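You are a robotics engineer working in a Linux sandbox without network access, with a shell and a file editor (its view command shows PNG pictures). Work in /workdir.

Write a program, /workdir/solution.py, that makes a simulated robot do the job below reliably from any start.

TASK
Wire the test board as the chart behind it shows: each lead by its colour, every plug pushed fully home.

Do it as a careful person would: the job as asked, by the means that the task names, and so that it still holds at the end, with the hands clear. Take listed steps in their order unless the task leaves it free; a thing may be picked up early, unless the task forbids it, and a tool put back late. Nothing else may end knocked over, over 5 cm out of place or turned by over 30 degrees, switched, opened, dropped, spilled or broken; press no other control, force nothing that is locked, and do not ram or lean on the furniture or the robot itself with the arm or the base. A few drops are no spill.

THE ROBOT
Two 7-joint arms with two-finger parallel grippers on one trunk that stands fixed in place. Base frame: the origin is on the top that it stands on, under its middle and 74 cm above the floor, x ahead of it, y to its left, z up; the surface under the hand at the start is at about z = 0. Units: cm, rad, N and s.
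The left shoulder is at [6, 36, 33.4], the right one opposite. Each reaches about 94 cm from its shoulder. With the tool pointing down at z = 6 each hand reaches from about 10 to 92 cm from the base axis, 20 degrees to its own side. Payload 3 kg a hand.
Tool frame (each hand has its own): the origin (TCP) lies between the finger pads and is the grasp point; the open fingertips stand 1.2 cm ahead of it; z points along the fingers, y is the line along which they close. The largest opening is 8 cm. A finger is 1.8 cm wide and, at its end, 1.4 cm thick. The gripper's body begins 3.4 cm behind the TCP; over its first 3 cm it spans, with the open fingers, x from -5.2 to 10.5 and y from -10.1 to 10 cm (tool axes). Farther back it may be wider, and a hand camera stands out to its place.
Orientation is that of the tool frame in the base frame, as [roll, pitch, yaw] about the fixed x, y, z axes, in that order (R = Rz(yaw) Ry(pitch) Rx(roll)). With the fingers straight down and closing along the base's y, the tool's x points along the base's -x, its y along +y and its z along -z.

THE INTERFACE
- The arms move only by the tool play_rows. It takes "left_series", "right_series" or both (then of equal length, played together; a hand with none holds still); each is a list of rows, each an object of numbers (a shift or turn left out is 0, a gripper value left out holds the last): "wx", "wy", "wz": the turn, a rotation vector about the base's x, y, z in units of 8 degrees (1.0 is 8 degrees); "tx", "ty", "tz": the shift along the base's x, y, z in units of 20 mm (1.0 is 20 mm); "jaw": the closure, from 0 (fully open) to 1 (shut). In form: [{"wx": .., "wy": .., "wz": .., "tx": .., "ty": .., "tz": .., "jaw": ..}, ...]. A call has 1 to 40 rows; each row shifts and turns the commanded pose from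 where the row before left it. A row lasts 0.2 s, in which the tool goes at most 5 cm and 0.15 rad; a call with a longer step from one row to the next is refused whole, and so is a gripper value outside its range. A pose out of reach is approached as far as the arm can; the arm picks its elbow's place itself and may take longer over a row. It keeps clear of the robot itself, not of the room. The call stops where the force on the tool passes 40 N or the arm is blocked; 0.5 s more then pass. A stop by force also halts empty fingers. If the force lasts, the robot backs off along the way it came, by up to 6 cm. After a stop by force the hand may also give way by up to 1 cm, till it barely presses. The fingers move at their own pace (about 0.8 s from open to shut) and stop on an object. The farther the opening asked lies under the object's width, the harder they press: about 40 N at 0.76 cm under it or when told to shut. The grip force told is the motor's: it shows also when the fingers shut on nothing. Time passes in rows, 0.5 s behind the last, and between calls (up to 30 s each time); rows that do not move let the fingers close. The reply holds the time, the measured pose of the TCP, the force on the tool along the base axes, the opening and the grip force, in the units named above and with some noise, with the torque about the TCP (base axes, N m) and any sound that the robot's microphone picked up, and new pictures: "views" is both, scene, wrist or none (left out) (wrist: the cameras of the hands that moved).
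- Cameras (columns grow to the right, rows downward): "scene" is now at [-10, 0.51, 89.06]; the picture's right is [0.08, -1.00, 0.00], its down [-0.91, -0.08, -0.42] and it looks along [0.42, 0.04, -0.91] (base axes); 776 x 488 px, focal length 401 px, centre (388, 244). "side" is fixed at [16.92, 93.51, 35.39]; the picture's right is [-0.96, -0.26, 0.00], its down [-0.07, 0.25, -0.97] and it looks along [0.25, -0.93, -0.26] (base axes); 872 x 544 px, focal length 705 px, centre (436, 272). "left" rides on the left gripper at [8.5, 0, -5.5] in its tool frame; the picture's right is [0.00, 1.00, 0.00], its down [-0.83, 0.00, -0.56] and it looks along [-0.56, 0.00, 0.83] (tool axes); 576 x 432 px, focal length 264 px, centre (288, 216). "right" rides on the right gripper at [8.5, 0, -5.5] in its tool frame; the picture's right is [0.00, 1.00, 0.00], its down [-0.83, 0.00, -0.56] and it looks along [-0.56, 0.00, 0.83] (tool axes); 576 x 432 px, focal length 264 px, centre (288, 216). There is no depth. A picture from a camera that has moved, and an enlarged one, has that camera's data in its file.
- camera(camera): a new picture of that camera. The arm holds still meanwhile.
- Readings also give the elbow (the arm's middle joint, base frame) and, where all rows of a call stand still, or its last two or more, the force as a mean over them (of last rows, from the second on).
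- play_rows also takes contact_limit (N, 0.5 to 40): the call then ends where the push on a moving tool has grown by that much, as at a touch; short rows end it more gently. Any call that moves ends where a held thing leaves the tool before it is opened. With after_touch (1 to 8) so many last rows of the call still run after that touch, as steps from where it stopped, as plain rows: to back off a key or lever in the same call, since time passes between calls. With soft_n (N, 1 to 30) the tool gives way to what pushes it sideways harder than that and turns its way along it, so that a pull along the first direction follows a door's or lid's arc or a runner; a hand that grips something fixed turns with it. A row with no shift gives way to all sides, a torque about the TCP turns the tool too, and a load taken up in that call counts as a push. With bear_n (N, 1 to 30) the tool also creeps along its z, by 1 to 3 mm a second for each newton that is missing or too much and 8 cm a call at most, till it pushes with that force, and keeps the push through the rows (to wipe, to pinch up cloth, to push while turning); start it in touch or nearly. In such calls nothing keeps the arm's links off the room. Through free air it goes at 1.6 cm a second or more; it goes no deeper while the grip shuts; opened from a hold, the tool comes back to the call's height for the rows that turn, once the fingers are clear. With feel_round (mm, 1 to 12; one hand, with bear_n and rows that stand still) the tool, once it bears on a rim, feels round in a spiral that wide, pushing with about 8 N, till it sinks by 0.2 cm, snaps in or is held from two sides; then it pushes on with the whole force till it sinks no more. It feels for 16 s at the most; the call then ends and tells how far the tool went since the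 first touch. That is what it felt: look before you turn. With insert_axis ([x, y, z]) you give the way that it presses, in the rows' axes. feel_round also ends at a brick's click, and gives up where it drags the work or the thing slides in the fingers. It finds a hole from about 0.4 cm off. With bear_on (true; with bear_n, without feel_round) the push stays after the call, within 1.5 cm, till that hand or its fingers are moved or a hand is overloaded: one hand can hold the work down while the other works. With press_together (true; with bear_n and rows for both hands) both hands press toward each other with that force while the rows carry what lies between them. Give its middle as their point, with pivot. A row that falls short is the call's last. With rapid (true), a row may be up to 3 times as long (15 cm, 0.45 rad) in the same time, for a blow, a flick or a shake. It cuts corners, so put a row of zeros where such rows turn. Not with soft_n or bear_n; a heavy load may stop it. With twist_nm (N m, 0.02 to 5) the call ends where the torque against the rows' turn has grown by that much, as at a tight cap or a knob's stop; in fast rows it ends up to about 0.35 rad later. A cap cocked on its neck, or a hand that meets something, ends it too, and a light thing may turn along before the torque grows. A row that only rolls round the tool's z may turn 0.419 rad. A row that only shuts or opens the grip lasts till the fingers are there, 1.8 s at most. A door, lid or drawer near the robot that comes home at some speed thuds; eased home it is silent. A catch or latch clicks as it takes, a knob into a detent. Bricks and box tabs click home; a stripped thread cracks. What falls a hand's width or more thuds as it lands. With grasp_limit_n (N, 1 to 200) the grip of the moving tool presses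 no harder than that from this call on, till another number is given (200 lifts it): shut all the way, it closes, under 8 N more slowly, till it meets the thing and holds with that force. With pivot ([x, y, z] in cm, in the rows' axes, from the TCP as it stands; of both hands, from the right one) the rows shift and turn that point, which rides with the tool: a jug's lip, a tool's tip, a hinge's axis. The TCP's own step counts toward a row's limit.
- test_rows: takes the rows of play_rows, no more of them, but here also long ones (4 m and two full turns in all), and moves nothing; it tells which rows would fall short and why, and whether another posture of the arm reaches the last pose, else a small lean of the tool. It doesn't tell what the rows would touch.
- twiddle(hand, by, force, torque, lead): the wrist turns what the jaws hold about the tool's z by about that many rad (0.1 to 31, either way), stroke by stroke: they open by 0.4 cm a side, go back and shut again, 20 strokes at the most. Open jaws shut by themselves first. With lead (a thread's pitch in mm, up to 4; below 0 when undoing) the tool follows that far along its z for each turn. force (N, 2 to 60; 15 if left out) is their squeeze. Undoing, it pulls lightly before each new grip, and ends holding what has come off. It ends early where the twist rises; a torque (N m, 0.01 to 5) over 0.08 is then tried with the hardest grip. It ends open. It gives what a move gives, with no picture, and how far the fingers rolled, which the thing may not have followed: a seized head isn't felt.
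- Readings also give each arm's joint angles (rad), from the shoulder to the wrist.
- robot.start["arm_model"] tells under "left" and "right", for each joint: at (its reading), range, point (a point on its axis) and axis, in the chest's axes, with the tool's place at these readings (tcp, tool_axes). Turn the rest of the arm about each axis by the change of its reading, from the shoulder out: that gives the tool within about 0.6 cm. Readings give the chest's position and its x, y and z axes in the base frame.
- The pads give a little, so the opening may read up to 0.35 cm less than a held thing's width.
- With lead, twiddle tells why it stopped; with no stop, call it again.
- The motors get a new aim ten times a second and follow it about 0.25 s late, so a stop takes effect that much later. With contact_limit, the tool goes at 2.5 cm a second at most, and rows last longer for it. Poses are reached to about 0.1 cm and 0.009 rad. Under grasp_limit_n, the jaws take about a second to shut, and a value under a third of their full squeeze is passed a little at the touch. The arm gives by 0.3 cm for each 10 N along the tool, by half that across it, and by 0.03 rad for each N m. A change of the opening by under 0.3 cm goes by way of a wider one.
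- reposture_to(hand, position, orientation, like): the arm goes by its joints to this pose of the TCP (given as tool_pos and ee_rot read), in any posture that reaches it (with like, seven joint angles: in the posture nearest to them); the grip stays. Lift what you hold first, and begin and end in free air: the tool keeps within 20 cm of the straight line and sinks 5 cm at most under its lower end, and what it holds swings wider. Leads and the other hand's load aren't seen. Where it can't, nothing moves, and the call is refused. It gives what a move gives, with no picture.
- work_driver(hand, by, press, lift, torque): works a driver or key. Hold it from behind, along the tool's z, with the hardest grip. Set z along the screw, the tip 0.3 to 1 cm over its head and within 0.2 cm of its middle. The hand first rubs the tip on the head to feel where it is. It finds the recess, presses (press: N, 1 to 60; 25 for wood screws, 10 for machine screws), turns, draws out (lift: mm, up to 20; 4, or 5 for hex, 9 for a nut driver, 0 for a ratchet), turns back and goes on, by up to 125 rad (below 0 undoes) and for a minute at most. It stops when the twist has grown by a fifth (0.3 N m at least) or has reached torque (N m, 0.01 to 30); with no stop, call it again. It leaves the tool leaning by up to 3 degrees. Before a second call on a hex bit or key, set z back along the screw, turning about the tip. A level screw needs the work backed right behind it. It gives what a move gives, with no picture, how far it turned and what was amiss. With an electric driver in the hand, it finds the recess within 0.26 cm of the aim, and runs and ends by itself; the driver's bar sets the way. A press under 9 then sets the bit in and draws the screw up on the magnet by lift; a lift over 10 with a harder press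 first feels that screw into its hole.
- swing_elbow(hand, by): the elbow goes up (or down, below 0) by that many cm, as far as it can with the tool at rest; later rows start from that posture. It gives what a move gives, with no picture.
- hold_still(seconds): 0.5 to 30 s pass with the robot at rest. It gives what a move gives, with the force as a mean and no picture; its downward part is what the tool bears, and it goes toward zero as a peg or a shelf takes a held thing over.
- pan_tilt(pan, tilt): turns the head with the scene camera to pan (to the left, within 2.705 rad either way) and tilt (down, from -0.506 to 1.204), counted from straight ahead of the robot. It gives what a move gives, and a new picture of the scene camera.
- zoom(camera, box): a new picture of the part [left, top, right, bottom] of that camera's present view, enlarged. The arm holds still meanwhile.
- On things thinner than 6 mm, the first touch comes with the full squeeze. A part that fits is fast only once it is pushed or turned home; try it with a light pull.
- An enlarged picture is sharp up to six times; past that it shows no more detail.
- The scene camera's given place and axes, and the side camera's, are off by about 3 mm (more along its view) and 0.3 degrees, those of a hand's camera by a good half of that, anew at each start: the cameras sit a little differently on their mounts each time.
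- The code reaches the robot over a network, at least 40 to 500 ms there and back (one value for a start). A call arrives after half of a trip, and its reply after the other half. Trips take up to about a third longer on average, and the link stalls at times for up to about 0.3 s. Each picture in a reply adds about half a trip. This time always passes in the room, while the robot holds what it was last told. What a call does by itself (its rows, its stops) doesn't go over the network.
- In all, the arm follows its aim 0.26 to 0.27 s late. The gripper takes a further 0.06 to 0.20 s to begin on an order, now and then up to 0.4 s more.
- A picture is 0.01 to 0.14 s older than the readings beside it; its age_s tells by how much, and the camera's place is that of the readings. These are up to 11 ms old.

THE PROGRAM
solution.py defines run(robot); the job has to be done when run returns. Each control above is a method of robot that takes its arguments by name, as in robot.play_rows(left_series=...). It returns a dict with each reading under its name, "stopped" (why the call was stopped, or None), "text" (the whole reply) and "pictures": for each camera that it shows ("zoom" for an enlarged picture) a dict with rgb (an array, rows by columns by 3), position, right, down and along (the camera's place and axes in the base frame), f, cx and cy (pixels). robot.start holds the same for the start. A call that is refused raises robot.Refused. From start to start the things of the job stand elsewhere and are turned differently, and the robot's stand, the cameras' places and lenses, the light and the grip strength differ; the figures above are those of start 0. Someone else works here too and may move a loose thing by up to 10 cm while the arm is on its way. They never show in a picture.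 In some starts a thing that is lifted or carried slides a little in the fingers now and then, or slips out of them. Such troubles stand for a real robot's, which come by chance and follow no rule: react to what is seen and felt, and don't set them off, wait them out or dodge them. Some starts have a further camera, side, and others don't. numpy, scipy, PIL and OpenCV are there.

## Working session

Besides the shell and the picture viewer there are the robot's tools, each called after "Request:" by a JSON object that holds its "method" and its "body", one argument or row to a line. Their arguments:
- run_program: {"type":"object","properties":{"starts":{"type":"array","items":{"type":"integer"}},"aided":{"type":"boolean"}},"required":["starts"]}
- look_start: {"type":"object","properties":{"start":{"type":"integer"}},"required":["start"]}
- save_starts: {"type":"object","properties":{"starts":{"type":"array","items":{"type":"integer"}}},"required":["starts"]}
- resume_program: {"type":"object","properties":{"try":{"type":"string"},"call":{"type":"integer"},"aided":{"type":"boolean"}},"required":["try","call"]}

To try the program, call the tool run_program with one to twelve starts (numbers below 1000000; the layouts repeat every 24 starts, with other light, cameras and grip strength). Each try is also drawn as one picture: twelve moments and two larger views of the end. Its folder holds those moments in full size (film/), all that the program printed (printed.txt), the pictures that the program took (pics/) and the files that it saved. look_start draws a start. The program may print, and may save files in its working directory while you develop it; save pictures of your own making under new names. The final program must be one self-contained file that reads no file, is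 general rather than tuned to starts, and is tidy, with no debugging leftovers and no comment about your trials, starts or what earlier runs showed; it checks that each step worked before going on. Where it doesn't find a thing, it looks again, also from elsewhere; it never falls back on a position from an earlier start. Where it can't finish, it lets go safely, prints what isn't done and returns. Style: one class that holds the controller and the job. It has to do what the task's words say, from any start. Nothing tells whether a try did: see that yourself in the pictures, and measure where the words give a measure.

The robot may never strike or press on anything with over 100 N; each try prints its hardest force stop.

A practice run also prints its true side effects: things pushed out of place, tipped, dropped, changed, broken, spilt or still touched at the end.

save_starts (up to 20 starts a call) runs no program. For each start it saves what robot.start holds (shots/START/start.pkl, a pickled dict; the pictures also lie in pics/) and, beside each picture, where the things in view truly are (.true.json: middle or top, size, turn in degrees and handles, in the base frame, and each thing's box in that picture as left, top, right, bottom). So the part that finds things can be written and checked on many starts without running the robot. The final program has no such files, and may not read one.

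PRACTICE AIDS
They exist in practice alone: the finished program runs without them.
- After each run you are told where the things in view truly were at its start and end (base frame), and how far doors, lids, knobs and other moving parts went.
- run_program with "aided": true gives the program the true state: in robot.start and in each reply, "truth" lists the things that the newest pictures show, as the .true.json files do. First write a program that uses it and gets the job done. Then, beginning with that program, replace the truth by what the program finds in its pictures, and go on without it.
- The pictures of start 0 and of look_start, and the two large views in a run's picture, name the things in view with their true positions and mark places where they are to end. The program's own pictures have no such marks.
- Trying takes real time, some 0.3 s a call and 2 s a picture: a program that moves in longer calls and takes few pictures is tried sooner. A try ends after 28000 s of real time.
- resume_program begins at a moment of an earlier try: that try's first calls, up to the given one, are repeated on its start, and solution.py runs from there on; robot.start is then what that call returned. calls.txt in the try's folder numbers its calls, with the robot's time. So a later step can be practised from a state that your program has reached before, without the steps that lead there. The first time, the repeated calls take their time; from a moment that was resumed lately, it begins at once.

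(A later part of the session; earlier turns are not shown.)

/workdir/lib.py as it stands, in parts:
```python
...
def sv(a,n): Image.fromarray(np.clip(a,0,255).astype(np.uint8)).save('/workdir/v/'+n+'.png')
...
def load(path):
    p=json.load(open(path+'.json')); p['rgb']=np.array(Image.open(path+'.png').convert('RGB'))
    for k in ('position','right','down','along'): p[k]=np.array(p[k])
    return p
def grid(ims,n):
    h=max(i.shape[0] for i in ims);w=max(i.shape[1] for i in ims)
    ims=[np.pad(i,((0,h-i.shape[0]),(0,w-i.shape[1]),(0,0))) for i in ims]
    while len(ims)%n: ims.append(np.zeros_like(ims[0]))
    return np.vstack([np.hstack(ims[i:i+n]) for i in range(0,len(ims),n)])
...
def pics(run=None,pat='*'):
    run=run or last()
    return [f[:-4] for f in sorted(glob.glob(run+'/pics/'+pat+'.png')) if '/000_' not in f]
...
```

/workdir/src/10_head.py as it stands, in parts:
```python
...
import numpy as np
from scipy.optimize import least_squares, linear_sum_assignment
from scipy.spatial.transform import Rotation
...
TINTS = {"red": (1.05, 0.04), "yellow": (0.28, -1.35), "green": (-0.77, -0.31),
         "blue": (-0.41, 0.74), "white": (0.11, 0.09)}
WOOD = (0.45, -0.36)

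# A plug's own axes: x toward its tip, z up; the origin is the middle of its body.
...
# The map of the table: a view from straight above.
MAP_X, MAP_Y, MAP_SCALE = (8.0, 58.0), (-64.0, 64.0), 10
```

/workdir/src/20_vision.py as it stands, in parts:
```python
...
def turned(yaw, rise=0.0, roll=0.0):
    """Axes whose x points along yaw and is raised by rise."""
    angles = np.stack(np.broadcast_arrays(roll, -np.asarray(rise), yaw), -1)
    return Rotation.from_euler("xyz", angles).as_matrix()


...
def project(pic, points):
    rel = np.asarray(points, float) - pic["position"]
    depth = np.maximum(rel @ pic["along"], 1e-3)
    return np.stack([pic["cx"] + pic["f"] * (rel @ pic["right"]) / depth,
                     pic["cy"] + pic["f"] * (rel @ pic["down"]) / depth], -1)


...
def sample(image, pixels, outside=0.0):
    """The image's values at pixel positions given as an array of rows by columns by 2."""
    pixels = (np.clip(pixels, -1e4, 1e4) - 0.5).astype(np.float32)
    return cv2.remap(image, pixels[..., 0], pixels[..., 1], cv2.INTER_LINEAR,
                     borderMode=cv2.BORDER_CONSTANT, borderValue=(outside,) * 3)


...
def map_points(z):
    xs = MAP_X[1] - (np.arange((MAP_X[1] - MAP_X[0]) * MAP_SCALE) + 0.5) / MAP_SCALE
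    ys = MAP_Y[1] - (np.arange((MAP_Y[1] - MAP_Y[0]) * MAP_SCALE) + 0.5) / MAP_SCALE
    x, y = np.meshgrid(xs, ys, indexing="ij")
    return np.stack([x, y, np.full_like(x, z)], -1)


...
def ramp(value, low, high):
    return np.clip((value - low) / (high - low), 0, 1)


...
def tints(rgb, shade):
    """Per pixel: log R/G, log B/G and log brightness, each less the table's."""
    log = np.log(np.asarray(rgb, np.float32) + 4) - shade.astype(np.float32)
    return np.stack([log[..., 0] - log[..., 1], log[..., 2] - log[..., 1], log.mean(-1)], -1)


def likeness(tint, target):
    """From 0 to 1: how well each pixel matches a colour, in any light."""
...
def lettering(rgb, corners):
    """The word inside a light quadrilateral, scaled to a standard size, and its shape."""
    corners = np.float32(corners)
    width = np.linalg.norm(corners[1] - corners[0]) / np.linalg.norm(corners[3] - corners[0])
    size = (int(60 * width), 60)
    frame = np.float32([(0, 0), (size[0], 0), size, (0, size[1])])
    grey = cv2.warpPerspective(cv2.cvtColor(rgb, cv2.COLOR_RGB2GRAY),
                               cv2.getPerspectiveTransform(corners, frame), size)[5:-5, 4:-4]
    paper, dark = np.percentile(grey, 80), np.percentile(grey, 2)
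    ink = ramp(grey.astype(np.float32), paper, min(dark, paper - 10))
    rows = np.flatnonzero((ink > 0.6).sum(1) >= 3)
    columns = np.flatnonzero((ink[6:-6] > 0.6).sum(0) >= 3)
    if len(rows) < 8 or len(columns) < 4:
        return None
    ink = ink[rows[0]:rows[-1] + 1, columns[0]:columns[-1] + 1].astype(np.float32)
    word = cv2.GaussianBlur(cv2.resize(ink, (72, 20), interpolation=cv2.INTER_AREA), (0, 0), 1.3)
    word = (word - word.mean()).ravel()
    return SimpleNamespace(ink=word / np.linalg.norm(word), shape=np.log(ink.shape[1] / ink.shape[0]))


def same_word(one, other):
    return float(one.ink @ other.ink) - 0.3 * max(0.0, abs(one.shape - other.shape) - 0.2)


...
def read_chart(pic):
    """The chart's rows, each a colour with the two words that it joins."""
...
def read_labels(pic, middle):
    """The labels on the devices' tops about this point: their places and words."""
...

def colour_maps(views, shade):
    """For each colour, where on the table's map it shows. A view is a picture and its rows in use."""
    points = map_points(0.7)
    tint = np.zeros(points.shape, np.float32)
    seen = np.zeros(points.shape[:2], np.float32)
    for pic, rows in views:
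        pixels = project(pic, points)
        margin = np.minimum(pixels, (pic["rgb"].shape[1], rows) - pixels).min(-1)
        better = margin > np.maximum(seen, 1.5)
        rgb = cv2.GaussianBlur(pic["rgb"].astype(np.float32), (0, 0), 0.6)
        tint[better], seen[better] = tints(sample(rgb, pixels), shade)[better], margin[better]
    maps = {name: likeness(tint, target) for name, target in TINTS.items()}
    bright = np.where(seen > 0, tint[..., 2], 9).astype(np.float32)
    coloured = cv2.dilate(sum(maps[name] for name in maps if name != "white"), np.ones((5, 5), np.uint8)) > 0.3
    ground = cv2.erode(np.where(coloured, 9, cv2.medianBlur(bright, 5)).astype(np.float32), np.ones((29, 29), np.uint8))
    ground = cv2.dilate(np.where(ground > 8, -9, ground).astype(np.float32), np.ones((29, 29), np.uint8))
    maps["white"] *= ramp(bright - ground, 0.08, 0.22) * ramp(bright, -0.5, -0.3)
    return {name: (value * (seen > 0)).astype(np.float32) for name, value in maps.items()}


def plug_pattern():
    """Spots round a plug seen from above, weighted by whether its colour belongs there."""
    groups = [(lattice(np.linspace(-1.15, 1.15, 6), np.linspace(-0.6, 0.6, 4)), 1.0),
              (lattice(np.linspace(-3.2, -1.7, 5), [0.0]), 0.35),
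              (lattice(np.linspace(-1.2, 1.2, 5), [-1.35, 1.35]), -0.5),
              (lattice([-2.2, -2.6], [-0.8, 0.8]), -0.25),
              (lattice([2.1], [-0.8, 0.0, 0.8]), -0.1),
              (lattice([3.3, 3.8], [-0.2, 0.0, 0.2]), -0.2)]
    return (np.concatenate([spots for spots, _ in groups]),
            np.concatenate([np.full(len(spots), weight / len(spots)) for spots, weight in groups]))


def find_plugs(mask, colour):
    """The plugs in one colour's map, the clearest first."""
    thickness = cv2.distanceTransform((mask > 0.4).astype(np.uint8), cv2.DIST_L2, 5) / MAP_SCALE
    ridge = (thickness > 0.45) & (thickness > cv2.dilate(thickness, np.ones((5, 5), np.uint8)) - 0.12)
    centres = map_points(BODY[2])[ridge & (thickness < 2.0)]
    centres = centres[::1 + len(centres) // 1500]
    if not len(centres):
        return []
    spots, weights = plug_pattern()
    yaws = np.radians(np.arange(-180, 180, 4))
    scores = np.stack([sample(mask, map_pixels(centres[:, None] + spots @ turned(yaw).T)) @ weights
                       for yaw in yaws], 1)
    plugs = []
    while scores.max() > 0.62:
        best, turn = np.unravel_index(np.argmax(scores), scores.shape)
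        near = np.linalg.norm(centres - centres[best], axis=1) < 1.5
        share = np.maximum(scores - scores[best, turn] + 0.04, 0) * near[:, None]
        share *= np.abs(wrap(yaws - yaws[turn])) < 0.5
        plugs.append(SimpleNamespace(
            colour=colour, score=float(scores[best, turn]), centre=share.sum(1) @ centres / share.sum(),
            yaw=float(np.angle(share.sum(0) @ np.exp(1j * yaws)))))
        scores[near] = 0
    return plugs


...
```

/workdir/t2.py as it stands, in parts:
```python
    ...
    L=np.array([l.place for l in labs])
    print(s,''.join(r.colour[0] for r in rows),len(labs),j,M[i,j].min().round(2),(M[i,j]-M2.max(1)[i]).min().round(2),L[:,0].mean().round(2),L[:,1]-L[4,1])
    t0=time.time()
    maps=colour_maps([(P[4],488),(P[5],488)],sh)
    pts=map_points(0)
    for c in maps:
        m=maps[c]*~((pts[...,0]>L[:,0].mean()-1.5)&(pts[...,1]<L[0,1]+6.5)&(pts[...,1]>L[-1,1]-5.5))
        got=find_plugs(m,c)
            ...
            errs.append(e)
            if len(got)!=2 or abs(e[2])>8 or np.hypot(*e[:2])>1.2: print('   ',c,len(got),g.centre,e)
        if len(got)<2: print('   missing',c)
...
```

```bash
cd /workdir && cat > t3.py <<'E'
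from lib import *
exec(open('src/10_head.py').read()+open('src/20_vision.py').read())
ims=[]
for s in (2,4,5,8,10,11):
    P=[load(g) for g in pics('runs/008_start%d'%s)]
    rows=read_chart(P[1])
    labs=[]
    for p,dy in ((P[2],18),(P[3],-18)):
        for l in read_labels(p,np.array([46.5,dy,0])):
            if all(np.linalg.norm(l.place-o.place)>1.5 for o in labs): labs.append(l)
    labs.sort(key=lambda l:-l.place[1])
    W=[w for r in rows for w in r.words]
    f=lambda w:cv2.resize(np.dstack([128-w.ink.reshape(20,72)*2500]*3),None,fx=2,fy=2)
    ims+=[f(w) for w in W]+[f(labs[j].word) for j in [2,0,3,7,4,1,5,8,6,9]]
sv(grid(ims,10),'a')
E
python t3.py
```

```text
(no output)
```

View /workdir/v/a.png

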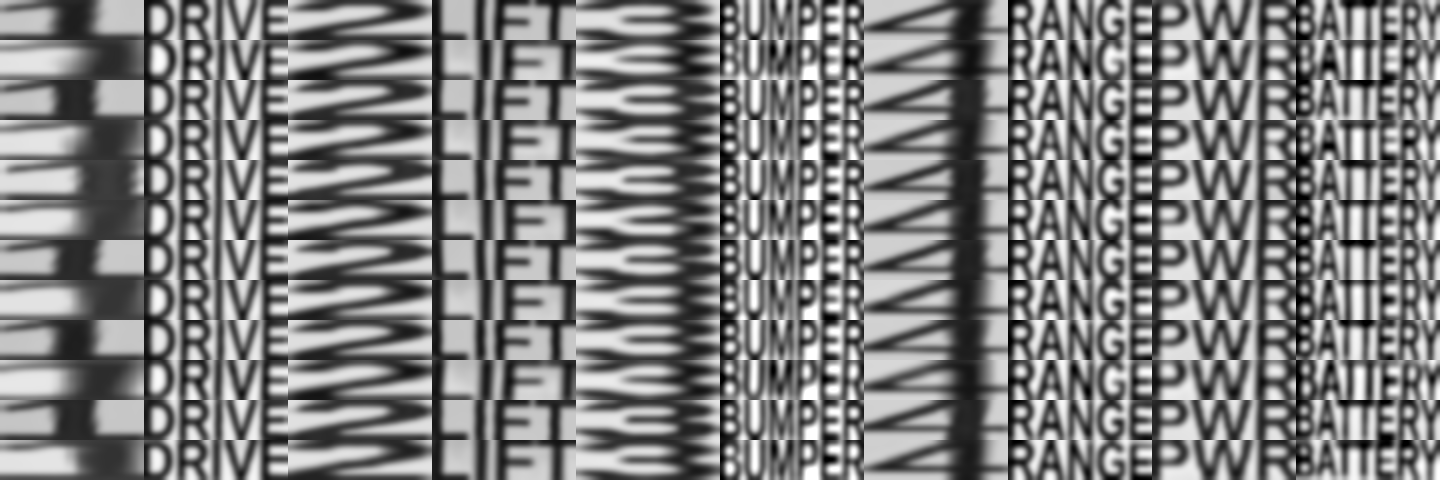

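```bash
cd /workdir && python - <<'E'
s=open('src/20_vision.py').read()
a=s.index('    paper, dark = np.percentile');b=s.index('def same_word')
s=s[:a]+'''    paper, dark = np.percentile(grey, 80), np.percentile(grey, 2)
    if paper - dark < 20:
        return None
    ink = ramp(grey.astype(np.float32), paper, dark).astype(np.float32)
    moments = cv2.moments(ramp(ink, 0.35, 0.7))
    middle = np.array([moments["m10"], moments["m01"]]) / moments["m00"] + 0.5
    spread = np.sqrt(np.array([moments["mu20"], moments["mu02"]]) / moments["m00"]) + 1e-3
    steps = np.stack(np.meshgrid(np.linspace(-2.1, 2.1, 90), np.linspace(-1.8, 1.8, 24)), -1)
    word = cv2.GaussianBlur(sample(cv2.blur(ink, (2, 2)), middle + steps * spread), (0, 0), 1.3)
    word = (word - word.mean()).ravel()
    return SimpleNamespace(ink=word / np.linalg.norm(word), shape=np.log(spread[0] / spread[1]))


'''+s[b:]
a=s.index('def colour_maps');b=s.index('def plug_pattern')
s=s[:a]+'''def colour_maps(views, shade, covered):
    """For each colour, where on the table's map it shows. A view is a picture and its rows in use."""
    points = map_points(0.7)
    tint = np.zeros(points.shape, np.float32)
    seen = np.zeros(points.shape[:2], np.float32)
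    for pic, rows in views:
        pixels = project(pic, points)
        margin = np.minimum(pixels, (pic["rgb"].shape[1], rows) - pixels).min(-1)
        better = (margin > np.maximum(seen, 1.5)) & ~covered
        rgb = cv2.GaussianBlur(pic["rgb"].astype(np.float32), (0, 0), 0.6)
        tint[better], seen[better] = tints(sample(rgb, pixels), shade)[better], margin[better]
    nearest_seen = distance_transform_edt(seen[2::5, 2::5] == 0, return_distances=False, return_indices=True)
    ground = median_filter(tint[2::5, 2::5][tuple(nearest_seen)], (15, 17, 1))
    tint -= cv2.resize(ground, seen.shape[::-1])
    maps = {name: likeness(tint, target) * (seen > 0) for name, target in TINTS.items()}
    maps["white"] *= ramp(tint[..., 2], 0.05, 0.2)
    return maps


'''+s[b:]
s=s.replace('''        scores[near] = 0
''','''        offsets = np.abs((centres - plugs[-1].centre) @ turned(plugs[-1].yaw))
        scores[near | ((offsets[:, 0] < 3.6) & (offsets[:, 1] < 1.3))] = 0
''')
open('src/20_vision.py','w').write(s)
s=open('src/10_head.py').read()
s=s.replace('WOOD = (0.45, -0.36)\n','').replace('(-64.0, 64.0)','(-60.0, 60.0)').replace('from scipy.optimize','from scipy.ndimage import distance_transform_edt, median_filter\nfrom scipy.optimize')
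open('src/10_head.py','w').write(s)
s=open('t2.py').read()
s=s.replace("maps=colour_maps([(P[4],488),(P[5],488)],sh)\n    pts=map_points(0)","pts=map_points(0);maps=colour_maps([(P[4],488),(P[5],488)],sh,((pts[...,0]>L[:,0].mean()-1.5)&(pts[...,1]<L[0,1]+6.5)&(pts[...,1]>L[-1,1]-5.5)))")
s=s.replace("m=maps[c]*~((pts[...,0]>L[:,0].mean()-1.5)&(pts[...,1]<L[0,1]+6.5)&(pts[...,1]>L[-1,1]-5.5))","m=maps[c]")
s=s.replace("if len(got)!=2 or abs","if abs").replace(",L[:,1]-L[4,1])",")")
open('t2.py','w').write(s)
E
python t2.py | head -40
```

```text
1 gybwr 10 [2 0 3 7 4 1 5 8 6 9] 0.87 0.36 45.95
2 gybwr 10 [2 0 3 7 4 1 5 8 6 9] 0.68 0.17 46.12
3 gybwr 10 [2 0 3 7 4 1 5 8 6 9] 0.72 0.3 46.15
4 gybwr 10 [2 0 3 7 4 1 5 8 6 9] 0.87 0.33 46.86
5 gybwr 10 [2 0 3 7 4 1 5 8 6 9] 0.82 0.31 46.91
    blue 2 [42.19 44.03  0.75] [0.79 0.93 2.47 1.35]
6 gybwr 10 [2 0 3 7 4 1 5 8 6 9] 0.82 0.36 46.11
7 gybwr 10 [2 0 3 7 4 1 5 8 6 9] 0.82 0.35 45.41
    blue 2 [44.16 33.6   0.75] [-1.04 -0.6   2.79  1.31]
    white 4 [18.85 38.45  0.75] [-22.45  51.65  51.94   0.81]
    white 4 [ 9.45 30.07  0.75] [ -31.85   43.27 -127.      0.64]
8 gybwr 10 [2 0 3 7 4 1 5 8 6 9] 0.88 0.33 45.94
9 gybwr 10 [2 0 3 7 4 1 5 8 6 9] 0.63 0.17 46.36
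10 gybwr 10 [2 0 3 7 4 1 5 8 6 9] 0.52 0.09 46.41
11 gybwr 10 [2 0 3 7 4 1 5 8 6 9] 0.78 0.35 46.49
12 gybwr 10 [2 0 3 7 4 1 5 8 6 9] 0.67 0.18 46.55
0.9107584953308105 [[-1.03 -0.78 -2.62  1.24]
 [ 0.14 -0.14  0.09  1.35]
 [ 0.76  0.9   2.65  1.35]]
```

View /workdir/v/a.png

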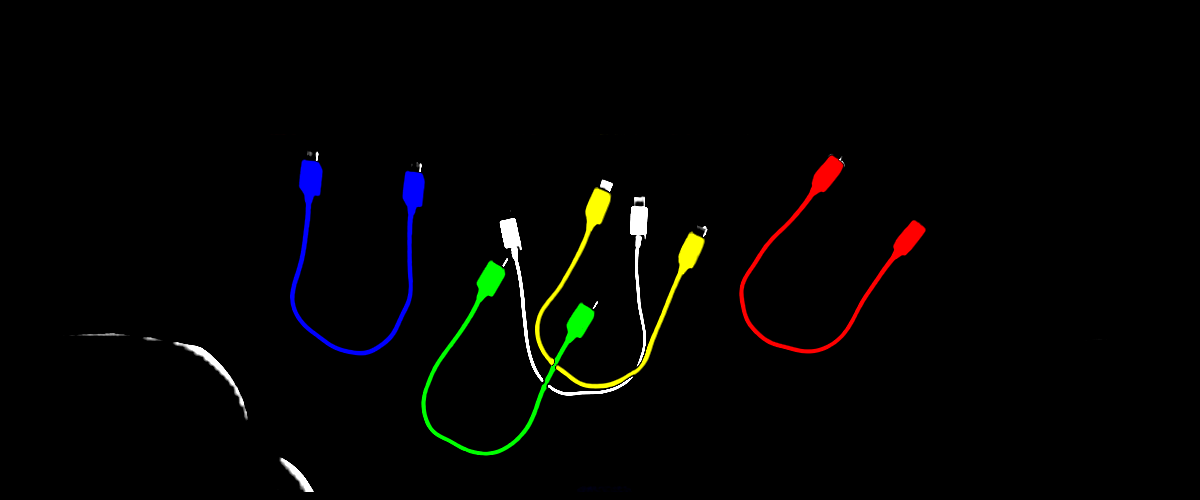

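```bash
cd /workdir && python -c "
from lib import *
P=[load(g) for g in pics('runs/008_start6')]
print([round(p['f']) for p in P])
S=pickle.load(open('shots/0/start.pkl','rb'))
print(S.keys()); p=S['pictures']['left']; print({k:type(v) for k,v in p.items()})
print(S['arm_model']['left'])
"; cat runs/010_start0/printed.txt | cut -c1-900 | tail -12; ls runs/010_start0 runs/010_start0/pics
```

```text
[301, 1188, 1518, 1518, 1089, 1089, 264, 661, 264]
dict_keys(['stopped', 'text', 'time_s', 'left_tool_pos', 'left_ee_rot', 'left_contact_force', 'left_torque', 'left_width', 'left_grip_force', 'left_joint angles', 'left_elbow', 'right_tool_pos', 'right_ee_rot', 'right_contact_force', 'right_torque', 'right_width', 'right_grip_force', 'right_joint angles', 'right_elbow', 'chest position', 'chest axes', 'head pan, tilt', 'pictures', 'arm_model'])
{'position': <class 'numpy.ndarray'>, 'right': <class 'numpy.ndarray'>, 'down': <class 'numpy.ndarray'>, 'along': <class 'numpy.ndarray'>, 'f': <class 'float'>, 'cx': <class 'float'>, 'cy': <class 'float'>, 'age_s': <class 'float'>, 'rgb': <class 'numpy.ndarray'>}
{'at': [0.13963, -0.01588, 0.08133, 2.11534, 0.0014, 1.04214, 0.22026], 'range': [[-2.86234, 2.86234], [-1.72788, 1.72788], [-2.86234, 2.86234], [0.10472, 3.03687], [-2.86234, 2.86234], [-0.57596, 3.12414], [-3.64774, 2.07694]], 'point': [[6.0, 36.0, 0.0], [6.0, 36.0, 0.0], [5.5, 36.07, 31.6], [13.55, 34.26, 31.73], [49.97, 26.1, 19.49], [49.97, 26.1, 19.49], [58.55, 24.17, 8.79]], 'axis': [[0.0, 0.0, -1.0], [0.1392, 0.9903, 0.0], [0.0158, -0.0022, -0.9999], [0.2192, 0.9757, 0.0013], [-0.8427, 0.1886, 0.5043], [0.2185, 0.9758, 0.0001], [-0.0001, 0.0, 1.0]], 'slides': [False, False, False, False, False, False, False], 'tcp': [58.55, 24.17, -1.21], 'tool_axes': [[-1.0, 0.0, -0.0001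], [0.0, 1.0, 0.0], [0.0001, 0.0, -1.0]]}
{'stopped': None, 'text': 'every row is in reach', 'every row is in reach': '', 'pictures': {}}
{'stopped': None, 'text': 'left hand would fall short: row 6, 7, 8 (row 6: the arm would meet the other arm; short by 4.7 cm and 0.0 rad; no clear posture reaches the last pose from here)', 'left hand would fall short': 'row 6, 7, 8 (row 6: the arm would meet the other arm; short by 4.7 cm and 0.0 rad; no clear posture reaches the last pose from here)', 'pictures': {}}
0.12 0 [42.3, 28.14, 4.82] [-2.5, 0.3, -0.2] stopped in row 4 (left hand): the force on the tool changed by as much as was asked; the commanded pose now lies on the row's line, as far along as the tool got
0.2 0 [42.29, 28.26, 4.72] [-2.2, -0.3, -0.6] stopped in row 4 (left hand): the force on the tool changed by as much as was asked; the commanded pose now lies on the row's line, as far along as the tool got
0.28 0 [42.29, 28.21, 4.71] [-1.9, -0.5, -0.6] stopped in row 4 (left hand): the force on the tool changed by as much as was asked; the commanded pose now lies on the row's line, as far along as the tool got
0 0.14 [42.34, 28.11, 4.87] [-0.2, -1.1, -0.1] stopped in row 4 (left hand): the force on the tool changed by as much as was asked; the commanded pose now lies on the row's line, as far along as the tool got
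0 0.22 [42.44, 27.98, 4.89] [-0.3, 1.0, -3.8] stopped in row 5 (left hand): the force on the tool changed by as much as was asked; the commanded pose now lies on the row's line, as far along as the tool got
0 -0.15 [42.3, 28.14, 4.49] [-1.4, -0.7, 0.4] stopped in row 4 (left hand): the force on the tool changed by as much as was asked; the commanded pose now lies on the row's line, as far along as the tool got
0 -0.22 [42.29, 28.03, 4.48] [-1.8, 0.7, 0.5] stopped in row 4 (left hand): the force on the tool changed by as much as was asked; the commanded pose now lies on the row's line, as far along as the tool got
0 -0.3 [42.3, 28.04, 4.46] [-2.4, -0.7, 0.0] stopped in row 5 (left hand): the force on the tool changed by as much as was asked; the commanded pose now lies on the row's line, as far along as the tool got
0.15 0.15 [42.6, 28.05, 4.9] [-0.6, -1.8, -2.4] stopped in row 5 (left hand): the force on the tool changed by as much as was asked; the commanded pose now lies on the row's line, as far along as the tool got
{'stopped': 'stopped in row 3 (left hand): it sank and bears again, or is held from two sides; the commanded pose is now the measured one', 'time_s': 96.5, 'left_tool_pos': [43.59, 28.05, 4.86], 'left_ee_rot': [-3.131, 0.189, 3.13], 'left_contact_force': [-0.8, 0.2, 0.4], 'left_mean force': [-7.35, -0.75, 0.6], 'left_torque': [-0.02, -0.06, 0.08], 'left_width': 1.62, 'left_grip_force': 40.4, 'left_joint angles': [-1.468, -0.754, 2.03, 2.656, 1.716, 0.548, -0.953], 'left_elbow': [10.86, 11.17, 53.68], "left joints allow a turn about the tool's z of": [2.618, -2.967], 'the left tool went since the first touch': [1.28, -0.33, -0.09], 'heard': 'snap', 'stopped in row 3 (left hand)': 'it sank and bears again, or is held from two sides; the commanded pose is now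 the measured one'}
runs/010_start0:
calls.txt
film
film.png
printed.txt
solution.pyls: cannot access 'runs/010_start0/pics': No such file or directory
```

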